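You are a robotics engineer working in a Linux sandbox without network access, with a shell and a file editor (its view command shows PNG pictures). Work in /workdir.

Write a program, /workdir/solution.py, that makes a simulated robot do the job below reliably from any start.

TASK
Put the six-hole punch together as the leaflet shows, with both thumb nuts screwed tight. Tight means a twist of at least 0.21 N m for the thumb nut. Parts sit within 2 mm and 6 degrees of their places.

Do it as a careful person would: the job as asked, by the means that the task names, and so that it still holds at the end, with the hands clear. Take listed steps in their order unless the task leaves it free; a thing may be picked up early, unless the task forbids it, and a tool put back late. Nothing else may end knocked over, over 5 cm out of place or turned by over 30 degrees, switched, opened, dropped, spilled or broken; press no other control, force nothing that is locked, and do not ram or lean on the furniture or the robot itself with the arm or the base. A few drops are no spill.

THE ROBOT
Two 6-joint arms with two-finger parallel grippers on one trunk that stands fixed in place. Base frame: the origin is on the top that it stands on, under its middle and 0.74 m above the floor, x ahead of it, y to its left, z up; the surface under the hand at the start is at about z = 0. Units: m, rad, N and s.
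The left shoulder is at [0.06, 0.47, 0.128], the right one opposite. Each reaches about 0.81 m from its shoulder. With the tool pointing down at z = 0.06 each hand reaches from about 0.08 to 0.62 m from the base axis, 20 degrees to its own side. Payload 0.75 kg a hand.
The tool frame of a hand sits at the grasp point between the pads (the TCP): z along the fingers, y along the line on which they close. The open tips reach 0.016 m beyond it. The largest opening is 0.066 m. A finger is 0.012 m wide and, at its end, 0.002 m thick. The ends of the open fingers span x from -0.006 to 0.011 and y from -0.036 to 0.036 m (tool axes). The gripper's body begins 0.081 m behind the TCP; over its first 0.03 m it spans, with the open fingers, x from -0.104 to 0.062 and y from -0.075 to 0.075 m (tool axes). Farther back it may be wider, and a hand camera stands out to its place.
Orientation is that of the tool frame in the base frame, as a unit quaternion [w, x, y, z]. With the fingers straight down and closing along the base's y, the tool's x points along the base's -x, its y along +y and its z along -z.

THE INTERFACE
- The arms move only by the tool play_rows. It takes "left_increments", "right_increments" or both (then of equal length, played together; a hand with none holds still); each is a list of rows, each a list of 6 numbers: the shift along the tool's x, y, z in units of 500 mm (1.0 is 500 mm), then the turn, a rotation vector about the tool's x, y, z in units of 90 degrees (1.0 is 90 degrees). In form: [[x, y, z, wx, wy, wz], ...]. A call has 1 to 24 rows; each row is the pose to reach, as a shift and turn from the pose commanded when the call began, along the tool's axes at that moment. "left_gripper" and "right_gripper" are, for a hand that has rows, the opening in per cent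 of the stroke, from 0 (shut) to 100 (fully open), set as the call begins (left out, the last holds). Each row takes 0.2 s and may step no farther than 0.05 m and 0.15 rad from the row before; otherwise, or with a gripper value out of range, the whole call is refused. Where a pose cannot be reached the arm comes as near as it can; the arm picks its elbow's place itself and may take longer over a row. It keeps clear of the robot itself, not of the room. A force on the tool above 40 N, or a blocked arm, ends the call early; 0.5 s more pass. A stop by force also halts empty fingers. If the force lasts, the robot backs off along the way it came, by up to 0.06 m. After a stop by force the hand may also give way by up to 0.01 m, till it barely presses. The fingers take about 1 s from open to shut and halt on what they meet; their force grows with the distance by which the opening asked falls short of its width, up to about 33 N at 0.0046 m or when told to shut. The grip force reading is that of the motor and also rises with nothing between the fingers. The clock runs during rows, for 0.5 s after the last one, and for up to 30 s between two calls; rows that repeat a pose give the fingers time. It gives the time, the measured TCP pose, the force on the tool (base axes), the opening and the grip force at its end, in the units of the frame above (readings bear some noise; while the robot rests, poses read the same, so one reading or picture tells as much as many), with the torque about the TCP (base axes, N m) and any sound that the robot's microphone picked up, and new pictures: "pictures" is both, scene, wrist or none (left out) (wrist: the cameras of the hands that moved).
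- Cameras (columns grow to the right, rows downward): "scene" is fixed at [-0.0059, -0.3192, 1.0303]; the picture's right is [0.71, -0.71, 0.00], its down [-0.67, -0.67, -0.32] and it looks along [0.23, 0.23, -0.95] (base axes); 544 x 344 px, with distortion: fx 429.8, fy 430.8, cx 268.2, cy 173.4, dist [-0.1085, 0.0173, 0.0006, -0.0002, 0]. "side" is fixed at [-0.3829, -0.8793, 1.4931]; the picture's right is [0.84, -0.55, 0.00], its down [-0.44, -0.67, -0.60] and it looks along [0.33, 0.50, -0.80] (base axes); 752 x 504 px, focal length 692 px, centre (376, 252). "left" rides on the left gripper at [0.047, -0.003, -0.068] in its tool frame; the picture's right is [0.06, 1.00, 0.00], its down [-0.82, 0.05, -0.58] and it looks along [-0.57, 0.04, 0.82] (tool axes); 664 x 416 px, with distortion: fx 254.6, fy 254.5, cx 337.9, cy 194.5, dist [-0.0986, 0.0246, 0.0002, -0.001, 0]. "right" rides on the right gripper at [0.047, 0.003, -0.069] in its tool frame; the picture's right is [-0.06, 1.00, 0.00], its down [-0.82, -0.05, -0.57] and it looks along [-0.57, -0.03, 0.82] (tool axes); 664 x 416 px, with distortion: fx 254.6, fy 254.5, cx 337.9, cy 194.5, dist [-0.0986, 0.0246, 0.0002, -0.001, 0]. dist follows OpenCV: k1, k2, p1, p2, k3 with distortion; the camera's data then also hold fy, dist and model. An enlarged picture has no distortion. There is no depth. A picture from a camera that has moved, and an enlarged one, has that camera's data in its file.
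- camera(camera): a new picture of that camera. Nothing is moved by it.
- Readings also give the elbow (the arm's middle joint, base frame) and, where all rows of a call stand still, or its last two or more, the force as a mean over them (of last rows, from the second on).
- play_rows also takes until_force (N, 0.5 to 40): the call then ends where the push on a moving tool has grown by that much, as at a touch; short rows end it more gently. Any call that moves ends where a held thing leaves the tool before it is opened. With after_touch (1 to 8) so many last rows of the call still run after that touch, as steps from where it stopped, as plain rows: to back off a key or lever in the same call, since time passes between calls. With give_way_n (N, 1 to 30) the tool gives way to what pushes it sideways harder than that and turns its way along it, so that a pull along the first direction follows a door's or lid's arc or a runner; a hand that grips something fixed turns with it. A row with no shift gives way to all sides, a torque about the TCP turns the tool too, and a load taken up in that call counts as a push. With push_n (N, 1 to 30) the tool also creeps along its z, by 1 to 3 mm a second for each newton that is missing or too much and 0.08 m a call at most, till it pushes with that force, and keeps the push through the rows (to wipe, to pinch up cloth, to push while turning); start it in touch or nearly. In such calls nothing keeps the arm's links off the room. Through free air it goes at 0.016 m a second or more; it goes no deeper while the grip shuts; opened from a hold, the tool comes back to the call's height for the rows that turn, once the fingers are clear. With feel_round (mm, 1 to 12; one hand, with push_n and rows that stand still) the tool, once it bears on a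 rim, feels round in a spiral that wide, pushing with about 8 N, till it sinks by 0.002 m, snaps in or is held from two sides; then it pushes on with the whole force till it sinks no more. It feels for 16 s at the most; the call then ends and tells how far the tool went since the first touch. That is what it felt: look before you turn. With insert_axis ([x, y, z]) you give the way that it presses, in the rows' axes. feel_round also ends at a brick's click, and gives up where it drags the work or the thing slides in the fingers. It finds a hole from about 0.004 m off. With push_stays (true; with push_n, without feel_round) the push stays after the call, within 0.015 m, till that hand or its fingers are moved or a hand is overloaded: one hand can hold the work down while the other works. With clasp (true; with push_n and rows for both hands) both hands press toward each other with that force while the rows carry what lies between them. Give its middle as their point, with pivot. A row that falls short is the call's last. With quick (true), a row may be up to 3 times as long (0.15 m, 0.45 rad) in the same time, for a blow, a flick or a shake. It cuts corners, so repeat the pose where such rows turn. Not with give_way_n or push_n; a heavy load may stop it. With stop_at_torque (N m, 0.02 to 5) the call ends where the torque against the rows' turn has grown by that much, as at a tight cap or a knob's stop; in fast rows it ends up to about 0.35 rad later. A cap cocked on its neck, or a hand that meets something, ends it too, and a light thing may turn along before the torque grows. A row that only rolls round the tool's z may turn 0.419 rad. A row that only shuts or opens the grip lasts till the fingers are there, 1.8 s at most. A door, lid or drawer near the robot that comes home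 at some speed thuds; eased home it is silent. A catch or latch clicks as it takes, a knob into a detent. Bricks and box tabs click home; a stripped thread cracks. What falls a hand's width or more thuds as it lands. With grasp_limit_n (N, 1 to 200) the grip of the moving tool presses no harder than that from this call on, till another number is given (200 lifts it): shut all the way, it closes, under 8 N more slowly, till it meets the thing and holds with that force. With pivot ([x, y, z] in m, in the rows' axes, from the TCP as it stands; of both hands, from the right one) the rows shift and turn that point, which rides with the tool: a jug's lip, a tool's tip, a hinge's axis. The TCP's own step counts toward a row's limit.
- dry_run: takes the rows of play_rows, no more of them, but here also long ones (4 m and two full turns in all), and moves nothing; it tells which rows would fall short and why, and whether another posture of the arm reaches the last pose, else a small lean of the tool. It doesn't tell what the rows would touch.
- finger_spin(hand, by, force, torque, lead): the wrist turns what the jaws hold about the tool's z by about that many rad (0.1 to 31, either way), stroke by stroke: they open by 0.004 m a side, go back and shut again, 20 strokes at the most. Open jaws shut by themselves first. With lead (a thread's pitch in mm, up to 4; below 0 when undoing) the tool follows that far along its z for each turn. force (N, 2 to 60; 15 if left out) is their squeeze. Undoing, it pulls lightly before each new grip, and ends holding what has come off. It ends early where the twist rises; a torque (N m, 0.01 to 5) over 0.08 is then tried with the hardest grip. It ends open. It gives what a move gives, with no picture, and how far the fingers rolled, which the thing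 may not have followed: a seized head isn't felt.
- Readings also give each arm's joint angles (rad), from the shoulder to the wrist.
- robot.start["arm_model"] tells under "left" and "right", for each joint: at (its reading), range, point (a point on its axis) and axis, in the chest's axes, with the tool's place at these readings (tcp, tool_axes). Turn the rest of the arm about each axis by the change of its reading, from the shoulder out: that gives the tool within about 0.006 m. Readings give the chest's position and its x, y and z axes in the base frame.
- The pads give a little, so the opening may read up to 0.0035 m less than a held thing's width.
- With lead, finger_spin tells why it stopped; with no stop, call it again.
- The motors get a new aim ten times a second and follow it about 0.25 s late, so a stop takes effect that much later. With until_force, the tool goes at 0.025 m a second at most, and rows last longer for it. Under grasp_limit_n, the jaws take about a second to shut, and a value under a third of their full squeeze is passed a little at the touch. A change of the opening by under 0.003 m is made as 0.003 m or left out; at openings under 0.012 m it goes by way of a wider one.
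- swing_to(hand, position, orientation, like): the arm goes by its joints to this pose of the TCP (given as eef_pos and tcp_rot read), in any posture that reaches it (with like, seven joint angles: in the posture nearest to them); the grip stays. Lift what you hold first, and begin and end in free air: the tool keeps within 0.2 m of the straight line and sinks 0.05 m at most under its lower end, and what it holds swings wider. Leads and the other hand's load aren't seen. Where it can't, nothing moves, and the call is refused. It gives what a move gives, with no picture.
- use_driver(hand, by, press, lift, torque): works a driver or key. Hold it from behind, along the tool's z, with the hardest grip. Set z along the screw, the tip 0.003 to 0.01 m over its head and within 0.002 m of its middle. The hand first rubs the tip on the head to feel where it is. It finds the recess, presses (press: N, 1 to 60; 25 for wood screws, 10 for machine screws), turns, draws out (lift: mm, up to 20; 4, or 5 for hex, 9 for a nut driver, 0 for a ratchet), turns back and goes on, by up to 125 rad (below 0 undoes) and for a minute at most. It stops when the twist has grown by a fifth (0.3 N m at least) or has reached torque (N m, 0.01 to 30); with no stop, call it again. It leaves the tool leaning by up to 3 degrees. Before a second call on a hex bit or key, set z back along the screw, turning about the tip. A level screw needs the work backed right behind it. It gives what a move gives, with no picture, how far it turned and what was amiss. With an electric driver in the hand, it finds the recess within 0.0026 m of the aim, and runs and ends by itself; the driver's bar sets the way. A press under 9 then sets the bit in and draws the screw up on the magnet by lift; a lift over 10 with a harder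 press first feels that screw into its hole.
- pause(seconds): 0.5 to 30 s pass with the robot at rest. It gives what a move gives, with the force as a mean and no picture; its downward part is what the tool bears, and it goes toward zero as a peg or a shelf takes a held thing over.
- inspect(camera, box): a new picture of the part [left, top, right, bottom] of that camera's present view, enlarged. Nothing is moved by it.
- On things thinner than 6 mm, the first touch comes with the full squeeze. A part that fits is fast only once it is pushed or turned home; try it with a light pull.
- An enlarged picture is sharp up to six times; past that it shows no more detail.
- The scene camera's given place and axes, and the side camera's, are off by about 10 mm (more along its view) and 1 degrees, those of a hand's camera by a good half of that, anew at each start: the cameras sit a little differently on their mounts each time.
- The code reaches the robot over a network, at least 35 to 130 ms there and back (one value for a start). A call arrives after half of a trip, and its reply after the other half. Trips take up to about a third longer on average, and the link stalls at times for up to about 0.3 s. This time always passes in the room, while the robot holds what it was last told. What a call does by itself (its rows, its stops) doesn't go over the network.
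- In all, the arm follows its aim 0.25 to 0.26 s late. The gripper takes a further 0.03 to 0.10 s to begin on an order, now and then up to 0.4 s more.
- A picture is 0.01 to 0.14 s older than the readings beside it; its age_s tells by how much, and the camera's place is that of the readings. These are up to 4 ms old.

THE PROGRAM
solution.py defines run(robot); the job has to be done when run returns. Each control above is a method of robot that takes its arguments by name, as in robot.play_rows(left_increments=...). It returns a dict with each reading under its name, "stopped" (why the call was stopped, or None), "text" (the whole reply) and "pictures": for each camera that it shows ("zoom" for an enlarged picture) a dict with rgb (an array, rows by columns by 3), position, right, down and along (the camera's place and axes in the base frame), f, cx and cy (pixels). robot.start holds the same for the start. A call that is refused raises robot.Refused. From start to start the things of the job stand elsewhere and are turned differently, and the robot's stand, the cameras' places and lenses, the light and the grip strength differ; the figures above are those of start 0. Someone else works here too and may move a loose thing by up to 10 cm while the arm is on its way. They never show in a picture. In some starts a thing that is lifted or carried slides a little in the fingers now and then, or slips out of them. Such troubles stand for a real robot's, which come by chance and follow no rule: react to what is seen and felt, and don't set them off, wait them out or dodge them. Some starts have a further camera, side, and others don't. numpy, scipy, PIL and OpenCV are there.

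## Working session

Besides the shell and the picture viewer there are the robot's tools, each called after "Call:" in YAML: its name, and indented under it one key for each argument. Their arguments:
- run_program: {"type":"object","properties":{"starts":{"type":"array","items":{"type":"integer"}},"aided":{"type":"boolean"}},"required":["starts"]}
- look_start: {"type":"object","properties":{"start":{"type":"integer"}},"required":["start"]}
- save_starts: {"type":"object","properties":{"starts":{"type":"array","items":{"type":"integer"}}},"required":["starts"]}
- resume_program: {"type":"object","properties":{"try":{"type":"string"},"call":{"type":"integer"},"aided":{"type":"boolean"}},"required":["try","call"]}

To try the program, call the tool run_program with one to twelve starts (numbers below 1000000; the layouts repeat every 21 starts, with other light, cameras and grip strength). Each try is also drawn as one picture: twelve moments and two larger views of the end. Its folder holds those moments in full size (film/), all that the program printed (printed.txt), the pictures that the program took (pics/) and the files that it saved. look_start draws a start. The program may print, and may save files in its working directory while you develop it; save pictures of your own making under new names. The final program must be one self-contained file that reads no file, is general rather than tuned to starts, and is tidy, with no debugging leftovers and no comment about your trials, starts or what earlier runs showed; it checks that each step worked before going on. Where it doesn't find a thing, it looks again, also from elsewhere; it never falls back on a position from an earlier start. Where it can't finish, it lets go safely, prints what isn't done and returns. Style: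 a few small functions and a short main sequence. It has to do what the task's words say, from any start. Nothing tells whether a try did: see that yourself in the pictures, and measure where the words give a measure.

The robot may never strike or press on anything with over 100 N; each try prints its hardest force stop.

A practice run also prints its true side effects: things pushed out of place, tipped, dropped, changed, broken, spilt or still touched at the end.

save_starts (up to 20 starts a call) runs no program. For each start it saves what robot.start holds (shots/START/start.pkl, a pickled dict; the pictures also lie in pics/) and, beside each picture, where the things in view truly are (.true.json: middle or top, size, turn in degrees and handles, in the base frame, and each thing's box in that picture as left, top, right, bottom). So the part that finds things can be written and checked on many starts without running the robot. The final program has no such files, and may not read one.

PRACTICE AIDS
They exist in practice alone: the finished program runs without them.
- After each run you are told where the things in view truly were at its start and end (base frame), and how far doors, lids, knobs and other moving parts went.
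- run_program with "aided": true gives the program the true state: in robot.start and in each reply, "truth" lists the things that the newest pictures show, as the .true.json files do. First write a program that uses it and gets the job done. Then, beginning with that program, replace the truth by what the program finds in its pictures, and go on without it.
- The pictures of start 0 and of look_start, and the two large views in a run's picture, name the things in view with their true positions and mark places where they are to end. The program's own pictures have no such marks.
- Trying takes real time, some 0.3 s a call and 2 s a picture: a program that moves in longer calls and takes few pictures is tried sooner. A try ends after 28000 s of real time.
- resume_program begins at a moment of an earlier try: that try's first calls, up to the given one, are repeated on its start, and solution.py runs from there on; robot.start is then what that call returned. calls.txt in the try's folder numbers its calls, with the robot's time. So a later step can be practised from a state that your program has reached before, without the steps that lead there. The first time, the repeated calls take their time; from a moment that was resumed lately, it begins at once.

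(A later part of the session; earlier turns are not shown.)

```bash
cd /workdir && cat src/i_job.py
```

```text
# ---------------------------------------------------------------- the job

@dataclass
class Step:
    """Where parts of one kind go; the heights are those of their undersides, in the base part's frame."""
    kind: Kind
    base: Kind
    places: tuple
    clear: float   # above this the part is free to move sideways
    rims: tuple    # edges on which it can catch
    seat: float


STEPS = [Step(DIE, FOOT, (0,), 58, (58, 43), 16), Step(COLLAR, FOOT, STUDS, 58, (58, 43), 22),
         Step(GUIDE, FOOT, (0,), 58, (58, 43), 30), Step(NUT, FOOT, STUDS, 58, (58,), 51),
         Step(SPRING, GUIDE, PUNCHES, 14, (14,), 11), Step(PIN, GUIDE, PUNCHES, 31, (11,), 1),
         Step(PRESS, GUIDE, (0,), 59, (59,), 41)]
HOVER = 32
NUT_HOME, STROKE = 44, .95
LEAST_TWIST, FULL_TWIST = .31, .4  # N m as read; the wrist's friction is part of the reading


@dataclass
class Plan:
    arm: Arm
    pick: np.ndarray    # the part's pose, turned so that the grasp suits it
    opening: float
    aside: float        # how far the closing fingers draw a bar out of a tight spot
    grasp: np.ndarray
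    target: np.ndarray  # the pose that the part is to have


def empty_places(bench, step):
    base = bench.all(step.base)[0].pose
    taken = [apply(inv(base), part.pose[:3, 3])[0] for part in bench.all(step.kind, fitted=True)]
    return [x for x in step.places if all(abs(x - other) > 9 for other in taken)]


def seated(T, seat, tolerance):
    gap = inv(seat) @ T
    return gap[2, 3] < tolerance and norm(gap[:2, 3]) < tolerance and norm(gap[:2, 2]) < .12


def next_seats(bench, step):
    """The outermost empty places; the inner ones stay free for a leaning hand."""
    empty = empty_places(bench, step)
    return [bench.all(step.base)[0].pose @ shift(x, 0, step.seat) for x in empty
            if all(other * x <= x * x for other in empty)]


def free_spots(bench, part):
    """Roomy places on the table, well within the nearer arm's reach."""
    grid = table_grid(15, np.array([[30, -380], [400, 380]])).reshape(-1, 3)
    room = np.min([solid.distance(grid + 10 * Z) for solid in bench.solids(part)], axis=0)
    worth = np.minimum(room, 60) - abs(norm(grid - [60, 470 * np.sign(part.middle[1]), 0], axis=1) - 330) / 8
    return [shift(*spot) for spot in RANDOM.permutation(grid[np.argsort(-worth)[:20]])[:4]]


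def ranked(options, worst, chance=0):
    """The options whose first entry, with some chance added, is above the worst; the best first."""
    options = [(worth + RANDOM.uniform(0, chance), *rest) for worth, *rest in options]
    return sorted((option for option in options if option[0] > worst), key=lambda option: -option[0])


def make_plan(bench, part, targets, chance, worst):
    """The arm, grasp and target that leave the most room, here and there; with chance, one of the good ones."""
    kind, solids, width = part.kind, bench.solids(part), part.kind.grip[0]
    ways = [(width + 12, 0, 0), (width + 7, 0, 1)] + [(width + 23, aside, 5) for aside in (-8, 8) if not kind.round]
    balls = {opening: gripper_balls(opening) for opening in (width + 4, *(way[0] for way in ways))}
    body, plans = balls[width + 4][balls[width + 4][:, 2] < -30], []
    for arm, pitch in product(bench.arms, np.radians(range(-30, 31, 10) if part.upright else [45, 50, 55, 60])):
        G, lean = grasp(kind, pitch), max(2 * pitch, -8 * pitch)
        if any(np.min(solid.distance(apply(G, body[:, :3])) - body[:, 3]) < 7 for solid in kind.solids):
            continue
        picks = ranked(((merit(arm, part.pose @ S @ shift(y=aside) @ G, HOVER, balls[opening], solids) - cost, part.pose @ S, opening, aside)
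                        for S in symmetries(kind, part.upright) for opening, aside, cost in ways), worst - 10, chance)
        places = ranked(((merit(arm, T @ S @ G, 45, balls[width + 4], solids), T @ S)
                         for T in targets for S in symmetries(kind) if picks), worst - 10, chance)
        plans += [(here + there - lean, Plan(arm, *pick, G, target))
                  for (here, *pick), (there, target) in product(picks[:12:3 if kind.round else 1], places[:4:3])]
    for total, plan in ranked(plans, worst):
        arm = plan.arm
        bench.park(bench.other(arm))
        ends = [arm.joints(T @ plan.grasp) for T in (plan.pick @ shift(y=plan.aside), plan.target)]
        note("merit", total)  # DEV
        if arm.reaches([q for end in ends for q in (raised(arm, end, 130), end, raised(arm, end, 130))][:5]):
            return plan
    return None


def picture_of(arm, part):
    return arm.look(part.corners() if part.kind in (COLLAR, SPRING, PIN) else None)


def see_base(bench, base, picture):
    """The pose of the foot or the guide bar as this picture has it."""
    found = bench.measure(picture, base, spread(2, 2, 1, .003, .003, .01))
    if found.quality < .4:
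        raise Setback(f"the {base.kind.name} is not where it was")
    bench.shift_punch(found.pose @ inv(base.pose))
    return found.pose


class Carry:
    """One part in one hand, from where it is found to where it is let go."""

    def __init__(self, bench, part, plan):
        self.bench, self.part, self.plan = bench, part, plan
        self.arm, self.kind, self.held = plan.arm, part.kind, inv(plan.grasp)

    def holding(self):
        return -5.5 < self.arm.opening - self.kind.grip[0] < 1.8

    def check_grip(self):
        if not self.holding():
            raise Setback(f"the {self.kind.name} is not in the fingers")
        self.part.pose = self.arm.tool(self.arm.q) @ self.held

    def fetch(self, lift=HOVER):
        """Looks at the part from close by, grips it and lifts it."""
        arm, part, plan, kind = self.arm, self.part, self.plan, self.kind
        part.pose = plan.pick
        self.bench.travel(arm, shift(z=HOVER) @ part.pose @ shift(y=plan.aside) @ plan.grasp, opening=plan.opening)
        above = part.pose[2, 3] - self.bench.surface(part.pose[None, :3, 3] * [1, 1, 0])[0, 2]
        if not kind.round:
            doubt = spread(3, 3, 1.5, .002, .01, .01)
        elif part.upright and kind is SPRING and abs(above) < 2.5:
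            part.pose, doubt = shift(z=-above) @ part.pose, spread(3, 3, .2, .002, .002, .001)
        elif part.upright:
            doubt = spread(3, 3, 1, .002, .002, .001)
        else:
            doubt = about(Z * kind.grip[1], spread(1, 3, 3, .15, .02, .001))
        found = self.bench.measure(picture_of(arm, part), part, doubt)
        if found.quality < .45:
            raise Setback(f"the {kind.name} is not where it was")
        part.pose = plan.pick = found.pose @ shift(y=plan.aside)
        T = part.pose @ plan.grasp
        arm.glide(shift(z=14) @ T, 12)
        arm.glide(T)
        arm.settle(T, (.8, .8, 1, .015, .015, .015))
        arm.grip(0)
        self.held = inv(arm.tool(arm.q)) @ part.pose
        self.held[1, 3] -= apply(self.held, Z * kind.grip[1])[1]
        self.check_grip()
        arm.rise(lift)
        self.check_grip()

    def see_part(self, picture):
        """Measures how the part sits in the fingers, and searches more widely if it seems to have slid."""
        self.check_grip()
        pinch = Z * self.kind.grip[1]

        def measured(along, down, lean):
            doubt = about(pinch, spread(along, .3, down, .005, lean, .0003 if self.kind.round else .01))
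            return self.bench.measure(picture, self.part, doubt, self.held)

        if self.kind is SPRING:  # its distance doesn't show well, so it has either kept its height or slid straight down
            found = measured(1.5, .15, .1)
            if abs(apply(inv(self.part.pose) @ found.pose, pinch)[0]) > 1.3:
                found = measured(.2, 4, .1)
        else:
            found = measured(1.5, 1.5, .03)
            if found.quality < SURE:
                wider = measured(3, 4, .1)
                found = wider if wider.quality > found.quality + .12 else found
        if found.quality < .3:
            raise Setback(f"the {self.kind.name} has slid in the fingers")
        self.part.pose, self.held = found.pose, inv(self.arm.tool(self.arm.q)) @ found.pose

    def set_down(self, place):
        """Stands the part on the bench in this pose."""
        arm = self.arm
        self.bench.travel(arm, shift(z=HOVER) @ place @ inv(self.held), held=self.part)
        self.see_part(picture_of(arm, self.part))
        T = place @ inv(self.held)
        arm.glide(shift(z=9) @ T)
        arm.settle(T, (.6, .6, 1, .02, .02, .02), self.held[:3, 3], hovering=True)
        arm.glide(shift(z=-.5) @ T, 3)
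        self.check_grip()
        self.let_go()

    def let_go(self):
        self.arm.grip(self.kind.grip[0] + 5)
        self.arm.rise(HOVER)

    def give_up(self):
        """Puts a part that is still held back where it came from, and draws the hand clear."""
        try:
            if self.holding():
                self.arm.rise(max(0, 50 - self.part.pose[2, 3]) + 25)
                self.check_grip()
                self.set_down(self.plan.pick)
        finally:
            self.bench.focus = self.arm.tool(self.arm.q)[:3, 3]
            self.let_go()


class Fitting(Carry):
    """Takes a part to its seat in the punch."""

    def __init__(self, bench, part, plan, step):
        super().__init__(bench, part, plan)
        self.step, self.base = step, bench.all(step.base)[0]
        self.frame = self.base.pose
        self.seat = inv(self.frame) @ plan.target

    def tool_at(self, height, aside=(0, 0)):
        return self.frame @ shift(*aside, height - self.step.seat) @ self.seat @ inv(self.held)

    def viewpoint(self):
        """A tool pose near the seat from which the base part shows best; the hand would hide the narrow guide bar."""
        if self.base.kind is FOOT:
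            return self.tool_at(self.step.clear + 14)
        arm, picture, balls, solids = self.arm, copy(self.arm.lens), gripper_balls(self.arm.opening), self.bench.solids(self.part)

        def doubt(T):
            if merit(arm, T, 0, balls, solids) < -2:
                return np.inf
            picture.q, picture.opening, self.part.pose = arm.joints(T), arm.opening, T @ self.held
            slope = Edges(picture, GUIDE.edges, self.frame, picture.mask(self.bench.in_front(picture, self.base))).slope
            return np.trace(about(-self.seat[:3, 3], inv(slope.T @ slope + inv(spread(2, 2, 1, .003, .003, .01))))[:2, :2])

        height = max(self.step.clear, 31) + 12
        T = min((self.tool_at(height, aside) for aside in product((0, -30, 30), (-36, 36))), key=doubt)
        self.check_grip()
        return T

    def aim(self, aside):
        """Measures the part and its seat in one place, hovers over the seat and dips by the shoulder alone."""
        arm, rim = self.arm, self.step.rims[0]
        self.bench.travel(arm, self.viewpoint(), held=self.part)
        self.check_grip()
        whole = arm.look()
        self.see_part(picture_of(arm, self.part) if self.kind in (COLLAR, SPRING, PIN) else whole)
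        self.frame = see_base(self.bench, self.base, whole) @ shift(*aside)
        if self.base.kind is GUIDE:
            self.bench.travel(arm, self.tool_at(max(self.step.clear, 31) + 8), held=self.part)
        arm.glide(self.tool_at(rim + 4))
        tolerances = (.35, .35, 1, .02, .02, .05) if self.kind.round else (.4, .4, 1, .008, .008, .0025)
        arm.settle(self.tool_at(rim - 1), tolerances, self.held[:3, 3], hovering=True)
        for _ in range(2):
            above = (inv(self.frame) @ arm.tool(arm.q) @ self.held)[2, 3] - rim
            if above > -2.3:
                arm.follow([arm.dipped(above + 4)], step=3)

    def height(self):
        """That of the part's underside, at the higher end of a bar."""
        self.check_grip()
        if self.kind not in (COLLAR, NUT, PIN):
            self.see_part(picture_of(self.arm, self.part))
        T = inv(self.frame) @ self.part.pose
        note("  at", xyy(inv(self.seat) @ T) + [0, 0, self.step.seat, 0, 0, 0], self.arm.robot.last[self.arm.side + "_wrist_force"])  # DEV
        return T[2, 3] + abs(T[2, 0]) * (self.kind.spot[0] / 2 - 15) * (not self.kind.round)

    def work_past(self, rim):
        """Sways the part down on a rim, wider each time, till it has passed."""
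        for swing in (.011, None) if self.kind is SPRING else (.014, .02, .028, None):
            if self.height() < rim - 1.7:
                return True
            if swing:
                self.arm.glide(self.tool_at(rim + 1), 4)
                self.arm.sway(self.arm.joints(self.tool_at(rim - 4)), swing * np.array([1, 1, .7 * (not self.kind.round)]))
        return False

    def lower(self):
        arm, step = self.arm, self.step
        for rim in step.rims:
            if rim < step.rims[0]:
                arm.glide(self.tool_at(rim - 3.5), 4)
            if not self.work_past(rim):
                return False
        if step.seat > step.rims[-1] - 4:
            return True
        arm.glide(self.tool_at(step.seat - .5), 4)
        return self.work_past(step.seat + 4)

    def insert(self):
        """Aims at the seat, and if the part doesn't go in, a little to each side of it."""
        for aside in ((0, 0), (0, 0), (.7, 0), (-.7, 0), (0, .7), (0, -.7)):
            self.aim(aside)
            if self.lower():
                return
            self.arm.glide(self.tool_at(self.step.clear + 8), 5)
            self.check_grip()
        raise Setback(f"the {self.kind.name} does not go in")

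    def release(self):
        """Lets go and checks that the part sits in its place; steel on steel shows only a part of its outline."""
        part = self.part
        self.let_go()
        part.pose = self.frame @ self.seat
        found = self.bench.measure(picture_of(self.arm, part), part, spread(1, 1, 1.5, .05, .05, .005))
        if found.quality < (.55 if self.kind is SPRING else .28) or not seated(found.pose, part.pose, 3):
            raise Setback(f"the {self.kind.name} has not stayed in its place")
        part.pose, part.fitted = self.base.pose @ self.seat, True


def fit_part(bench, step, chance):
    """Fits one more part of a step's kind, or stands it up if it lies so that it can't be fitted at once."""
    loose = bench.all(step.kind, fitted=False)
    if not loose:
        raise Setback(f"no {step.kind.name} is to be seen")
    punch = [solid for thing in bench.things if thing.fitted for solid in thing.solids()]
    part = min(loose, key=lambda p: (min(s.distance(p.middle) for s in punch) > 20, p.quality < .5, p.upright))
    bench.focus = part.middle
    direct = (part.upright or part.kind is PIN) and make_plan(bench, part, next_seats(bench, step), chance, -20 if part.upright else -6)
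    plan = direct or not part.upright and make_plan(bench, part, free_spots(bench, part), chance, -20)
    if not plan:
        raise Setback(f"no hand can take the {part.kind.name} where it is")
    carry = Fitting(bench, part, plan, step) if direct else Carry(bench, part, plan)
    try:
        carry.fetch(max(HOVER, step.clear + 8 - step.seat))
        if direct:
            carry.insert()
            carry.release()
        else:
            carry.set_down(plan.target)
    except Setback:
        carry.give_up()
        raise


def run_down(arm, strokes, way=1):
    """Turns a nut stroke by stroke with a light grip; tells whether it has come to a stop."""
    middle, options = arm.command[5], dict(grasp_limit_n=12, stop_at_torque=.1) if way > 0 else {}
    for _ in range(strokes):
        arm.roll(middle - way * STROKE, NUT.grip[0] + 6)
        stopped = arm.roll(middle + way * STROKE, 0, 80, **options)
        note("  stroke", stopped, arm.q[5] - middle, arm.opening, arm.moment) if stopped else 0  # DEV
        if stopped:
            break
    arm.roll(middle, NUT.grip[0] + 6, grasp_limit_n=200)
    return stopped


def twist_home(arm):
    """Turns a nut on in small steps with the hardest grip; tells the greatest twist that it has borne."""
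    middle = arm.command[5]
    arm.roll(middle - STROKE)
    arm.roll(middle - STROKE / 2)
    idle, greatest = arm.moment, 0
    arm.grip(0)
    while greatest < FULL_TWIST and arm.command[5] < middle + STROKE:
        arm.roll(arm.command[5] + .05)
        greatest = max(greatest, arm.moment - idle)
        note("  twist %.3f %.3f" % (arm.command[5] - middle, arm.q[5] - arm.command[5]), arm.moment, idle, arm.opening)  # DEV
    arm.roll(arm.command[5] - .03)
    arm.roll(middle, NUT.grip[0] + 6)
    return greatest


def tighten(bench, nut):
    """Screws a nut that sits on its stud down, with the hand upright and the fingers clear of the guide bar's post."""
    foot, G, balls, solids = bench.things[0], grasp(NUT, 0), gripper_balls(36), bench.solids(nut)
    seats = [shift(*apply(inv(foot.pose), nut.pose[:3, 3])) @ S for S in symmetries(FOOT)]
    arm, seat = max(product(bench.arms, seats), key=lambda option: min(
        merit(option[0], foot.pose @ option[1] @ turn(Z, yaw) @ G, HOVER, balls, solids) for yaw in (-1, 0, 1)))
    bench.focus, borne = nut.middle, 0
    bench.travel(arm, shift(z=15) @ foot.pose @ seat @ G, opening=NUT.grip[0] + 8)
    try:
        for _ in range(12):
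            picture = arm.look()
            frame = see_base(bench, foot, picture)
            nut.pose = frame @ seat
            found = bench.measure(picture, nut, spread(.6, .6, 2, .005, .005, .001))
            note("nut", xyy(inv(frame) @ found.pose))  # DEV
            nut.fitted = found.quality > .4
            if not nut.fitted:
                raise Setback("a thumb nut is not on its stud")
            seat[2, 3] = (inv(frame) @ found.pose)[2, 3]
            nut.pose, nut.tight = foot.pose @ seat, borne > LEAST_TWIST and seat[2, 3] < NUT_HOME + 1.8
            if nut.tight:
                return
            T = frame @ seat @ shift(z=-.5) @ G
            arm.glide(T)
            arm.settle(T, (.4, .4, 1, .01, .01, .05), 0 * Z)
            stopped, low = run_down(arm, 6), seat[2, 3] < NUT_HOME + 4
            borne = twist_home(arm) if stopped and low else 0
            if stopped and not low:
                run_down(arm, 3, way=-1)
        raise Setback("a thumb nut does not come tight")
    finally:
        arm.grip(NUT.grip[0] + 8, grasp_limit_n=200)
        arm.rise(HOVER)


def undone(bench):
    return [step for step in STEPS if empty_places(bench, step)]


def recover(bench):
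    """Looks the bench over again; a part that has reached its seat after all counts as fitted."""
    step = undone(bench)[0]
    base = inv(bench.things[0].pose) @ bench.all(step.base)[0].pose
    places = [base @ shift(x) for x in empty_places(bench, step)]
    bench.hints = [Thing(step.kind, place @ shift(z=z)) for place in places for z in (step.seat, *step.rims)]
    bench.look_again()
    for part, place in product(bench.all(step.kind, fitted=False), places):
        seat = bench.things[0].pose @ place @ shift(z=step.seat)
        if part.quality > .5 and seated(part.pose, seat, 1.6):
            part.pose, part.fitted = seat, True


def run(robot):
    bench, setbacks, lost = Bench(robot), 0, False
    bench.start()
    while undone(bench) and setbacks < 4:
        try:
            slack_nuts = [nut for nut in bench.all(NUT, fitted=True) if not nut.tight]
            if lost:
                recover(bench)
            elif slack_nuts:
                tighten(bench, slack_nuts[0])
            else:
                fit_part(bench, undone(bench)[0], min(setbacks, 2))
            lost = False
        except (Setback, robot.Refused) as setback:
            note("SETBACK", setback)  # DEV
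            setbacks, lost = setbacks + 1, True
    for arm in bench.arms:
        bench.park(arm)
```

```bash
cd /workdir && cat src/a_geometry.py src/b_vision.py src/c_parts.py
```

```text
"""Puts the six-hole punch together with two arms and their hand cameras.

Lengths are in mm and angles in rad; a pose is a 4 x 4 matrix in the base frame.
"""
from copy import copy
from dataclasses import dataclass
from functools import cached_property
from itertools import product

import cv2
import numpy as np
from numpy.linalg import inv, norm
from scipy.spatial.transform import Rotation

RANDOM = np.random.default_rng(0)
X, Y, Z = np.eye(3)


# ---------------------------------------------------------------- poses

def pose(rotation=np.eye(3), place=(0, 0, 0)):
    T = np.eye(4)
    T[:3, :3], T[:3, 3] = rotation, place
    return T


def shift(x=0, y=0, z=0):
    return pose(place=(x, y, z))


def turn(axis, angle):
    return pose(cv2.Rodrigues(axis * float(angle))[0])


def twist(v):
    return pose(cv2.Rodrigues(np.array(v[3:], float))[0], v[:3])


def untwist(T):
    return np.r_[T[:3, 3], Rotation.from_matrix(T[:3, :3]).as_rotvec()]


def apply(T, points):
    return np.asarray(points) @ T[:3, :3].T + T[:3, 3]


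def unit(v):
    return v / (norm(v, axis=-1, keepdims=True) + 1e-12)


def spread(*sigmas):
    return np.diag(np.square(sigmas)).astype(float)


def about(point, covariance):
    """The covariance of a twist, given that of one whose turns are about this point."""
    lever = np.eye(6)
    lever[:3, 3:] = np.cross(point, np.eye(3)).T
    return lever @ covariance @ lever.T


def downward(place, yaw, pitch=0, roll=0):
    """A tool pose with the fingers down; at yaw 0 the camera is on the robot's side of them."""
    return shift(*place) @ turn(Z, yaw) @ turn(Y, np.pi + pitch) @ turn(X, roll)


# ---------------------------------------------------------------- kinematics of one arm, from its shoulder

UPPER_ARM, FOREARM, HAND = np.array([59.55, 0, 300]), 300, 199.8
JOINT_AXES = (Z, Y, Y, Z, Y, Z)
LINKS = (0 * Z, UPPER_ARM, FOREARM * Z, 0 * Z, 0 * Z, HAND * Z)
LOWEST = np.array([-2.95, -1.7, .42, -2.9, .2, -2.95])
HIGHEST = np.array([2.95, 1.15, 2.95, 2.9, 2.1, 2.95])


def chain(q):
    """The frames at the shoulder and at the end of each link."""
    frames = [np.eye(4)]
    for axis, angle, link in zip(JOINT_AXES, q, LINKS):
        rotation = cv2.Rodrigues(axis * angle)[0]
        frames.append(frames[-1] @ pose(rotation, rotation @ link))
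    return frames


def jacobian(q):
    frames = chain(q)
    axes = np.array([f[:3, :3] @ axis for f, axis in zip(frames, JOINT_AXES)])
    levers = [frames[-1][:3, 3] - f[:3, 3] for f in frames[:6]]
    return np.vstack([np.cross(axes, levers).T, axes.T])


def inverse_kinematics(T):
    """Joint angles for a tool pose; not finite where it is out of reach."""
    wrist = T[:3, 3] - HAND * T[:3, 2]
    upper, crank = norm(UPPER_ARM), np.arctan2(UPPER_ARM[0], UPPER_ARM[2])
    cosine = (wrist @ wrist - upper ** 2 - FOREARM ** 2) / (2 * upper * FOREARM)
    if abs(cosine) > 1:
        return np.full(6, np.nan)
    bend = np.arccos(cosine)
    waist = np.arctan2(wrist[1], wrist[0])
    shoulder = (np.arctan2(norm(wrist[:2]), wrist[2]) - crank
                - np.arctan2(FOREARM * np.sin(bend), upper + FOREARM * cosine))
    M = (turn(Z, waist) @ turn(Y, shoulder + bend + crank)).T @ T
    return np.array([waist, shoulder, bend + crank, np.arctan2(M[1, 2], M[0, 2]),
                     np.arccos(np.clip(M[2, 2], -1, 1)), np.arctan2(M[2, 1], -M[2, 0])])


def allowed(q):
    return bool(np.all((q > LOWEST) & (q < HIGHEST)))


# ---------------------------------------------------------------- pictures

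class Picture:
    """A hand camera's picture with the joint angles and the opening at which it was taken."""

    def __init__(self, data, arm):
        self.rgb, self.arm, self.q, self.opening = data["rgb"], arm, arm.q, arm.opening
        self.focal = np.array([data["f"], data.get("fy", data["f"])])
        self.centre = np.array([data["cx"], data["cy"]]) - .5
        self.dist = data.get("dist", np.zeros(5))
        self.size = np.array(self.rgb.shape[1::-1])

    def camera(self):
        return self.arm.tool(self.q) @ self.arm.mount()

    def pixels(self, points):
        """Pixel positions of points given in the camera's frame."""
        xy = points[..., :2] / np.maximum(points[..., 2:], 2)
        k1, k2, p1, p2 = self.dist[:4]
        r2 = np.minimum(np.sum(xy * xy, -1, keepdims=True), 5)
        xy = xy * (1 + k1 * r2 + k2 * r2 * r2 + 2 * (xy @ [p2, p1])[..., None]) + r2 * [p2, p1]
        return self.centre + self.focal * xy

    def mask(self, outlines):
        """1 where none of these convex bodies (corner points in the camera's frame) hides the view."""
        free = np.ones(self.size[::-1], np.uint8)
        for corners in outlines:
            uv = self.pixels(corners[corners[:, 2] > 2]).clip(-20000, 20000).astype(np.int32)
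            if len(uv):
                cv2.fillConvexPoly(free, cv2.convexHull(uv), 0)
        return cv2.erode(free, np.ones((5, 5)), borderValue=0)

    def fingers(self):
        to_camera = inv(self.arm.mount())
        return [apply(to_camera, (part + Y * self.opening / 2) * [1, side, 1])
                for part in FINGER_PARTS for side in (1, -1)]

    def green(self):
        image = cv2.GaussianBlur(self.logarithmic(), (0, 0), .7)
        return ramp(image @ np.float32(GREEN) - .5 * np.maximum(image[..., 2] - image[..., 1], 0), .05, .3)

    def coils_filled(self):
        """A copy that shows green springs as solid green, and nothing else."""
        gap = 1 + 2 * int(self.focal[0] / 90 + 1)
        green = cv2.morphologyEx(self.green(), cv2.MORPH_CLOSE, cv2.getStructuringElement(cv2.MORPH_ELLIPSE, (gap, gap)))
        filled = copy(self)
        filled.rgb = np.uint8(100 + green[..., None] * [-50, 50, 0])
        return filled

    def logarithmic(self):
        return np.log(self.rgb.astype(np.float32) + 12)

    def linear(self):
        return cv2.GaussianBlur((self.rgb.astype(np.float32) / 255) ** 1.5, (0, 0), .7)


def ramp(values, low, high):
    return np.clip((values - low) / (high - low), 0, 1)


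def sample(image, uv):
    uv = uv.astype(np.float32)
    return cv2.remap(image, uv[..., 0], uv[..., 1], cv2.INTER_LINEAR, borderMode=cv2.BORDER_REPLICATE)


# ---------------------------------------------------------------- edge models
# A model gives, for an eye point in the part's frame, rows of [point, tangent, colour]: seen from
# the eye, that colour is stronger on the left of the tangent than on its right. ANY suits bare steel.

LIGHT, COOL, ANY = np.array([.33, .33, .33]), np.array([-1., 0, 1]), np.zeros(3)
RED, GREEN, YELLOW = np.array([1., -1, 0]), np.array([-.8, 1, -.2]), np.array([.2, .6, -1.2])


def line(a, b, colour, count):
    a, b = np.array(a, float), np.array(b, float)
    steps = (np.arange(count)[:, None] + .5) / count
    return np.c_[a + (b - a) * steps, np.tile(np.r_[unit(b - a), colour], (count, 1))]


def arc(centre, radius, colour, count, middle=0, half=np.pi):
    a = middle + half * (2 * np.arange(count) + 1 - count) / count
    return np.c_[centre + radius * np.c_[np.cos(a), np.sin(a), 0 * a],
                 -np.sin(a), np.cos(a), 0 * a, np.tile(colour, (count, 1))]


def block(eye, length, width, bottom, top, colour):
    """The outline of a box: the lower edges of the sides that face the eye, the upper ones of the others."""
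    corners = np.array([[-1, -1, 0], [1, -1, 0], [1, 1, 0], [-1, 1, 0]]) * [length / 2, width / 2, 0]
    edges = []
    for a, b in zip(corners, np.roll(corners, -1, 0)):
        level = Z * (bottom if (eye - a) @ (a + b) > 0 else top)
        edges.append(line(a + level, b + level, colour, 4 + int(norm(b - a) / 8)))
    return np.vstack(edges)


def tube(eye, radius, bottom, top, colour, ends=(True, True)):
    """The outline of a cylinder on the z axis."""
    middle, half = np.arctan2(eye[1], eye[0]), np.arccos(min(1, radius / norm(eye[:2])))
    left, right = (radius * np.array([np.cos(a), np.sin(a), 0]) for a in (middle - half, middle + half))
    count = int(half * min(top - bottom, 16) / 2)
    edges = [line(right + Z * bottom, right + Z * top, colour, count), line(left + Z * top, left + Z * bottom, colour, count)]
    for z, facing, way, shown in ((bottom, eye[2] < bottom, 1, ends[0]), (top, eye[2] > top, -1, ends[1])):
        side, span = (middle + np.pi, np.pi - half) if facing else (middle, half)
        edges.append(arc(Z * z, radius, colour * (-way if facing else way), int(span * 7) * shown, side, span))
    return np.vstack(edges)


def holes(places, z, radius, count=10):
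    return np.vstack([arc([x, 0, z], radius, -LIGHT, count) for x in places])


@dataclass
class Fit:
    pose: np.ndarray
    information: np.ndarray
    quality: float


class Edges:
    """A model's edge points as one picture should show them, with their derivatives by the part's pose."""

    def __init__(self, picture, model, T, free):
        T = inv(picture.camera()) @ T
        edges = model(inv(T)[:3, 3])
        uv = picture.pixels(apply(T, edges[:, :3]))
        column, row = uv.clip(0, picture.size - 1).astype(int).T
        seen = free[row, column] > 0
        self.points, self.uv, self.colour, self.hidden = edges[seen, :3], uv[seen], edges[seen, 6:], np.sum(~seen)
        moved = [self.points + .01 * d for d in (X, Y, Z)]
        by_shift = np.stack([picture.pixels(apply(T, m)) - self.uv for m in moved], -1) / .01
        self.tangent = unit(np.einsum("nkp,np->nk", by_shift, edges[seen, 3:6]))
        self.normal = self.tangent @ [[0, 1], [-1, 0]]
        self.motion = np.concatenate([by_shift, np.cross(self.points[:, None], by_shift)], -1)
        self.tolerance = 1 + .08 * picture.focal[0] / norm(apply(T, self.points), axis=1)
        self.slope = np.einsum("nk,nkp->np", self.normal, self.motion)

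    def scatter(self, covariance):
        return np.sqrt(np.mean(np.einsum("np,pq,nq->n", self.slope, covariance, self.slope)))

    def agreement(self, image, twists, blur):
        """How well the blurred picture's gradients agree with the edges, for each of many small moves."""
        colours, which = np.unique(self.colour, axis=0, return_inverse=True)
        image = cv2.GaussianBlur(image, (0, 0), blur) @ np.float32([c if c.any() else LIGHT for c in colours]).T
        down, right = np.gradient(image, axis=(0, 1))
        uv = np.rint(self.uv + np.moveaxis(self.motion @ twists.T, -1, 0)).astype(int)
        at = uv[..., 1].clip(0, len(image) - 1), uv[..., 0].clip(0, image.shape[1] - 1), which.ravel()
        score = np.tanh(-14 * blur * (right[at] * self.normal[:, 0] + down[at] * self.normal[:, 1]))
        return np.where(self.colour.any(1), score, abs(score)).sum(1)

    def offsets(self, image, reach):
        """The distance along each normal to the nearest clear edge in the picture, and whether there is one."""
        steps = np.arange(-reach - 1.5, reach + 1.6, .5)
        path = self.uv[:, None] + self.normal[:, None] * steps[:, None]
        profile = sum(sample(image, path + k * self.tangent[:, None]) for k in (-.8, 0, .8)) / 3
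        change = (profile[:, :-2] - profile[:, 2:]) / (profile.mean((1, 2), keepdims=True) + .04)
        fall = np.where(self.colour.any(1)[:, None], np.einsum("nsc,nc->ns", change, self.colour), norm(change, axis=2) * .4)
        before, here, after, steps = fall[:, :-2], fall[:, 1:-1], fall[:, 2:], steps[2:-2]
        peaks = np.where((here >= before) & (here > after), here, 0)
        best = np.arange(len(fall)), np.argmax(peaks * np.exp(-.5 * (steps / reach) ** 2), 1)
        fine = (before[best] - after[best]) / (before[best] - 2 * here[best] + after[best] - 1e-9)
        return steps[best[1]] + .25 * fine.clip(-1, 1), peaks[best] > .025


def rough_fit(views, model, T, covariance):
    """Random search, from a blurred picture to a sharp one."""
    images = [picture.logarithmic() for picture, _ in views]
    for _ in range(7):
        seen = [(Edges(picture, model, T, free), image) for (picture, free), image in zip(views, images)]
        seen = [(edges, image) for edges, image in seen if len(edges.uv)]
        scatter = max([edges.scatter(covariance) for edges, _ in seen], default=0)
        if scatter < 1.2:
            break
        twists = RANDOM.multivariate_normal(np.zeros(6), covariance, 1500)
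        scores = sum(edges.agreement(image, twists, np.clip(scatter / 3, 1.2, 7)) for edges, image in seen)
        best = twists[np.argsort(-scores)[:24]]
        T, covariance = T @ twist(best[:5].mean(0)), np.cov(best.T) + covariance / 25
    return T


def fine_fit(views, model, T, guess, prior):
    images = [picture.linear() for picture, _ in views]
    for reach in (4.5, 3.5, 3, 2.5, 2, 2):
        information, pull, matches = np.zeros((6, 6)), prior @ untwist(inv(T) @ guess), []
        for (picture, free), image in zip(views, images):
            edges = Edges(picture, model, T, free)
            if len(edges.uv):
                offset, found = edges.offsets(image, round(reach * np.median(edges.tolerance)))
                misfit = offset / edges.tolerance
                weighted = edges.slope.T * found / (1 + (2.5 * misfit / reach) ** 2) ** 2 / (.7 * edges.tolerance) ** 2
                information, pull = information + weighted @ edges.slope, pull + weighted @ offset
                matches.extend(found & (abs(misfit) < 1))
        T = T @ twist(np.linalg.solve(information + prior, pull))
    return Fit(T, information, np.sum(matches) / (len(matches) + 8))


def fit(pictures, model, guess, covariance, hidden_by=Picture.fingers, tries=3):
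    """The pose near a guess at which a model's edges best match the pictures."""
    views, fits = [(picture, picture.mask(hidden_by(picture))) for picture in pictures], []
    while len(fits) < tries and all(f.quality < .8 for f in fits):
        fits.append(fine_fit(views, model, rough_fit(views, model, guess, covariance), guess, inv(covariance)))
    return max(fits, key=lambda f: f.quality)


def fit_coil(picture, guess, covariance, free):
    """The pose near a guess at which a drawing of a spring's wire best covers the green in a close picture."""
    turns = np.linspace(0, 7, 99)
    wire = np.c_[5.76 * np.cos(2 * np.pi * turns), 5.76 * np.sin(2 * np.pi * turns), np.interp(turns, (.55, 6.45), (.6, 19.4))]
    T = inv(picture.camera()) @ guess
    scale = 5 * apply(T, Z * 10)[2] / picture.focal[0]
    corner = picture.pixels(apply(T, Z * 10)) * scale - 90
    seen, free = (cv2.warpAffine(np.float32(image), np.c_[np.eye(2) * scale, -corner], (180, 180))
                  for image in (cv2.GaussianBlur(picture.green(), (0, 0), .4 / scale), free))

    def drawn(v, phase):
        uv = picture.pixels(apply(T @ twist([*v[:5], 0]) @ turn(Z, phase + v[5]), wire)) * scale - corner
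        fine = cv2.polylines(np.zeros((540, 540), np.uint8), [np.int32(48 * uv + 16)], False, 255, 16, shift=4)
        return cv2.resize(fine, (180, 180), interpolation=cv2.INTER_AREA) / np.float32(255)

    free = free * cv2.dilate(drawn(np.zeros(6), 0), np.ones((61, 61)))
    prior, steps, fits = inv(covariance + spread(0, 0, 0, 0, 0, .5)), np.array([.15, .15, .15, .012, .012, .05]), []
    for phase in np.arange(8) * np.pi / 4:
        v = np.zeros(6)
        for blur in (8, 8, 6, 4, 3, 2, 2, 1.3, 1, 1):
            gaps = np.array([cv2.GaussianBlur((seen - drawn(v + step, phase)) * free, (0, 0), blur)[::2, ::2].ravel()
                             for step in (0, *np.diag(steps))])
            slope = (gaps[0] - gaps[1:]) / steps[:, None]
            v = v + np.linalg.solve(slope @ slope.T + prior, slope @ gaps[0] - prior @ v)
        misfit = np.sum((free * (seen - drawn(v, phase))) ** 2)
        share = (np.sum(free * np.maximum(seen, drawn(v, phase))) - misfit) / (np.sum(free * np.maximum(seen, drawn(v, phase))) + 100)
        fits.append((misfit + 4 * v @ prior @ v, Fit(guess @ twist([*v[:5], 0]), slope @ slope.T, share ** 3)))
    return min(fits, key=lambda option: option[0])[1]


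# ---------------------------------------------------------------- the gripper

# Convex pieces that cover one finger in the pictures; in the tool frame, y counted outward from its pad.
FINGER_PARTS = [np.array([[6.5, -.7, 17], [-3, -.7, 17], [10.5, 4, 13], [14.5, 14, -8], [14.5, -.5, -8],
                          [-17, 2, -22], [-17, 20, -22]]),
                np.array([[14.5, 14, -8], [14.5, 0, -8], [-17, 2, -22], [-22, 0, -60], [24, 30, -50],
                          [24, 45, -40], [16, 45, -22], [0, 45, -62]])]
PINCH = np.array([2, 0, 11])


def finger_edges(opening):
    edges = []
    for a, b in (((5, 0, 16.1), (-1, -.1, 16)), ((-2.63, .22, 13), (-14.5, 3.55, -20)),
                 ((13.12, 12.59, -8), (9.17, 3.62, 12))):
        a, b = a + Y * opening / 2, b + Y * opening / 2
        edges += [line(a, b, COOL / 2 - LIGHT, 20), line(b * [1, -1, 1], a * [1, -1, 1], COOL / 2 - LIGHT, 20)]
    return np.vstack(edges)


def gripper_balls(opening):
    """Rows of [centre, radius] that cover the fingers, the camera, the body and the wrist."""
    balls = []
    for back in (0, 3, 7, 12, 18, 25, 33, 42, 52, 63, 75):
        front, rear = min(5 + back, 8.4 + .2 * back), -1 - .38 * back
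        balls += [(x, side * (opening / 2 + y), 16 - back, .04 * back) for x in np.linspace(rear, front, 3)
                  for y in np.linspace(0, 2 + .44 * back, 2 + back // 20) for side in (1, -1)]
    balls += [(x, y, z, 8) for x, z in ((57, -63), (44, -72), (64, -74)) for y in (-16, 0, 16)]
    balls += [(x, y, -89, 10) for x in np.linspace(-98, 56, 12) for y in np.linspace(-69, 69, 11)]
    balls += [(x, y, -112, 15) for x, y in product((-92, -55, -18, 16, 50), (-63, -21, 21, 63))]
    return np.array(balls + [(0, 0, z, 55) for z in (-150, -200)])


# ---------------------------------------------------------------- the things

STUDS, POSTS = (-126, 126), (-83, 83)
PUNCHES = (-63.5, -44.5, -25.5, 25.5, 44.5, 63.5)
BOARD_SPOTS = list(product((0, 50), (-45, 0, 45)))
LEAN = turn(Y, np.radians(-60))


@dataclass(eq=False)
class Solid:
    """A box, or with a radius a cylinder, that stands upright in its frame."""
    frame: np.ndarray
    half: np.ndarray
    radius: float = 0

    @cached_property
    def bounds(self):
        return self.corners().min(0), self.corners().max(0)

    def moved(self, T):
        return Solid(T @ self.frame, self.half, self.radius)

    def distance(self, points):
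        beyond = abs(apply(inv(self.frame), points)) - self.half
        across = norm(np.maximum(beyond[..., :2], 0), axis=-1) + np.minimum(beyond[..., :2].max(-1), 0) - self.radius
        return np.hypot(np.maximum(across, 0), np.maximum(beyond[..., 2], 0)) + np.minimum(np.maximum(across, beyond[..., 2]), 0)

    def corners(self):
        rim = (arc(0 * Z, self.radius, ANY, 16)[:, :2] if self.radius else
               self.half[:2] * list(product(np.linspace(-1, 1, 2 + int(self.half[0] / 10)), (-1, 1))))
        return apply(self.frame, [(*xy, z) for xy in rim for z in (-self.half[2], self.half[2])])


def box(length, width, bottom, top, x=0):
    return Solid(shift(x, 0, (bottom + top) / 2), np.array([length, width, top - bottom]) / 2)


def cylinder(radius, bottom, top, x=0, y=0):
    return Solid(shift(x, y, (bottom + top) / 2), Z * (top - bottom) / 2, radius)


@dataclass(eq=False)
class Kind:
    """A sort of thing. Its frame lies in the middle of its underside, x along a bar and z along a round part."""
    name: str
    solids: list
    edges: callable
    likeness: callable
    spot: tuple      # length, width and height of what shows from above; a round spot has no length
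    grip: tuple = ()  # width between the pads, and height of the pinch

    @property
    def round(self):
        return self.spot[0] == 0


def grey(cool, green, light):
    return ramp(cool, .15, .3) * ramp(cool, .85, .65)


def steel(cool, green, light):
    return ramp(cool, .05, .45) * ramp(green, .12, .06)


def red(cool, green, light):
    return ramp(green, -.12, -.25)


def pale_wood(cool, green, light):
    return ramp(light, 0, .3) * ramp(green, 0, .03)


def ring(eye, inner, outer, bottom, top):
    face = Z * (top if eye[2] > (bottom + top) / 2 else bottom)
    return np.vstack([tube(eye, outer, bottom, top, ANY, (eye[2] > bottom, eye[2] < top)),
                      arc(face, outer, ANY, 36), arc(face, inner, ANY, 24)])


def pin_edges(eye):
    shank, shoulder = 29.5 - max(0, eye[2] - 30) / norm(eye[:2]) * np.array([4.6, 3.2])
    return np.vstack([tube(eye, 7, 30, 39.1, ANY), arc(Z * 40, 6.15, ANY, 28 * (eye[2] > 45)),
                      tube(eye, 2.6, 0, np.clip(shank, 1, 20), ANY, (True, False)),
                      tube(eye, 4, 23, max(shoulder, 23), ANY, (False, False))])


def post_edges(eye, x):
    return np.vstack([tube(eye - X * x, 4, 20, 55, ANY, (False, False)), arc(Z * 59, 2.8, ANY, 12)]) + x * np.eye(9)[0]


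FOOT = Kind("foot", [box(310, 86, 0, 16), *(cylinder(4, 16, 58, x) for x in STUDS)],
            lambda eye: np.vstack([block(eye, 309, 85, 2.4, 16, COOL), block(eye, 145, 9, 16.9, 16.9, -LIGHT)]),
            grey, (310, 86, 16))
DIE = Kind("die plate", [box(284, 30, 0, 6)],
           lambda eye: np.vstack([block(eye, 284, 30.1, 6, 6, (COOL + LIGHT) / 2), holes(STUDS, 6, 4.2, 14), holes(PUNCHES, 6, 2.6)]),
           grey, (284, 30, 14), (30, 5.5))
GUIDE = Kind("guide bar", [box(284, 30, 0, 14), *(cylinder(4, 14, 59, x) for x in POSTS)],
             lambda eye: np.vstack([block(eye, 284, 29.8, .1, 13.9, COOL), holes(STUDS, 14, 4.4, 14), holes(PUNCHES, 11, 3),
                                    *(arc([x, 0, 14], 7.05, ANY, 12) for x in PUNCHES), *(post_edges(eye, x) for x in POSTS)]),
             lambda cool, green, light: ramp(cool, .65, .9), (284, 30, 20), (30, 6.5))
PRESS = Kind("press bar", [box(190, 26, 0, 12), cylinder(20, 12, 35)],
             lambda eye: np.vstack([block(eye, 190, 25.8, .2, 11.8, RED), holes(POSTS, 12, 4.5, 14)]),
             red, (190, 26, 18), (40, 26))
COLLAR = Kind("spacer collar", [cylinder(11, 0, 8)], lambda eye: ring(eye, 4.4, 11, 0, 8), steel, (0, 22, 8), (22, 6.5))
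NUT = Kind("thumb nut", [cylinder(14, 0, 15)], lambda eye: ring(eye, 4.35, 13.6, 5, 15),
           lambda cool, green, light: ramp(cool, -.2, -.4) * ramp(green, -.05, .05), (0, 28, 12), (28, 11))
SPRING = Kind("spring", [cylinder(6.5, 0, 20)], lambda eye: tube(eye, 6.21, .7, 19.3, GREEN),
              lambda cool, green, light: ramp(green, .1, .25) * ramp(cool, -.2, 0), (0, 14, 10), (13, 13))
PIN = Kind("pin", [cylinder(7, 30, 40), cylinder(2.6, 0, 30)], pin_edges, steel, (0, 13, 40), (14, 35))
PEG_BOARD = Kind("peg board", [box(150, 140, 0, 6), box(95, 140, 0, 10, 27.5), cylinder(3.5, 0, 12, -51, -35),
                               *(cylinder(3.5, 0, 17, *spot) for spot in BOARD_SPOTS)],
                 lambda eye: block(eye, 150, 140, 6, 8, LIGHT), pale_wood, (150, 140, 8))
PIN_BLOCK = Kind("pin block", [box(150, 140, 0, 6), box(95, 140, 0, 22, 27.5), cylinder(3.5, 0, 12, -51, 35)],
                 lambda eye: np.vstack([block(eye - X * 27.5, 95, 140, 22, 22, LIGHT) + 27.5 * np.eye(9)[0],
                                        *(arc([*spot, 22], 3.2, -LIGHT, 10) for spot in BOARD_SPOTS)]),
                 pale_wood, (150, 140, 14))


def leaflet_edges(eye):
    """The dark panel with the view from above, and the red bar in it."""
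    edges = np.vstack([block(eye, 50, 183, 0, 0, -LIGHT), block(eye, 15, 112, 0, 0, RED)])
    return np.c_[apply(LEAN @ shift(52.5), edges[:, :3]) - X * 26, apply(LEAN, edges[:, 3:6]), edges[:, 6:]]


LEAFLET = Kind("leaflet", [box(400, 424, -200, 1, 200).moved(shift(-26, 101) @ LEAN)], leaflet_edges,
               red, (112, 16, 45))

ROBOT_BODY = [cylinder(52, 0, 42), cylinder(47, 0, 75), cylinder(32, 0, 120), cylinder(18, 0, 900),
              *(cylinder(radius, 0, top, 60, y) for y in (470, -470) for radius, top in ((110, 10), (82, 48), (78, 170))),
              *(box(160, 110, 0, 75, -40).moved(shift(y=y)) for y in (470, -470))]


@dataclass(eq=False)
class Thing:
    kind: Kind
    pose: np.ndarray
    quality: float = 1
    fitted: bool = False
    tight: bool = False

    @property
    def upright(self):
        return self.pose[2, 2] > .7

    @property
    def middle(self):
        return apply(self.pose, Z * self.kind.solids[0].bounds[1][2] / 2)

    def solids(self):
        return [solid.moved(self.pose) for solid in self.kind.solids]

    def corners(self):
        return np.vstack([solid.corners() for solid in self.solids()])
```

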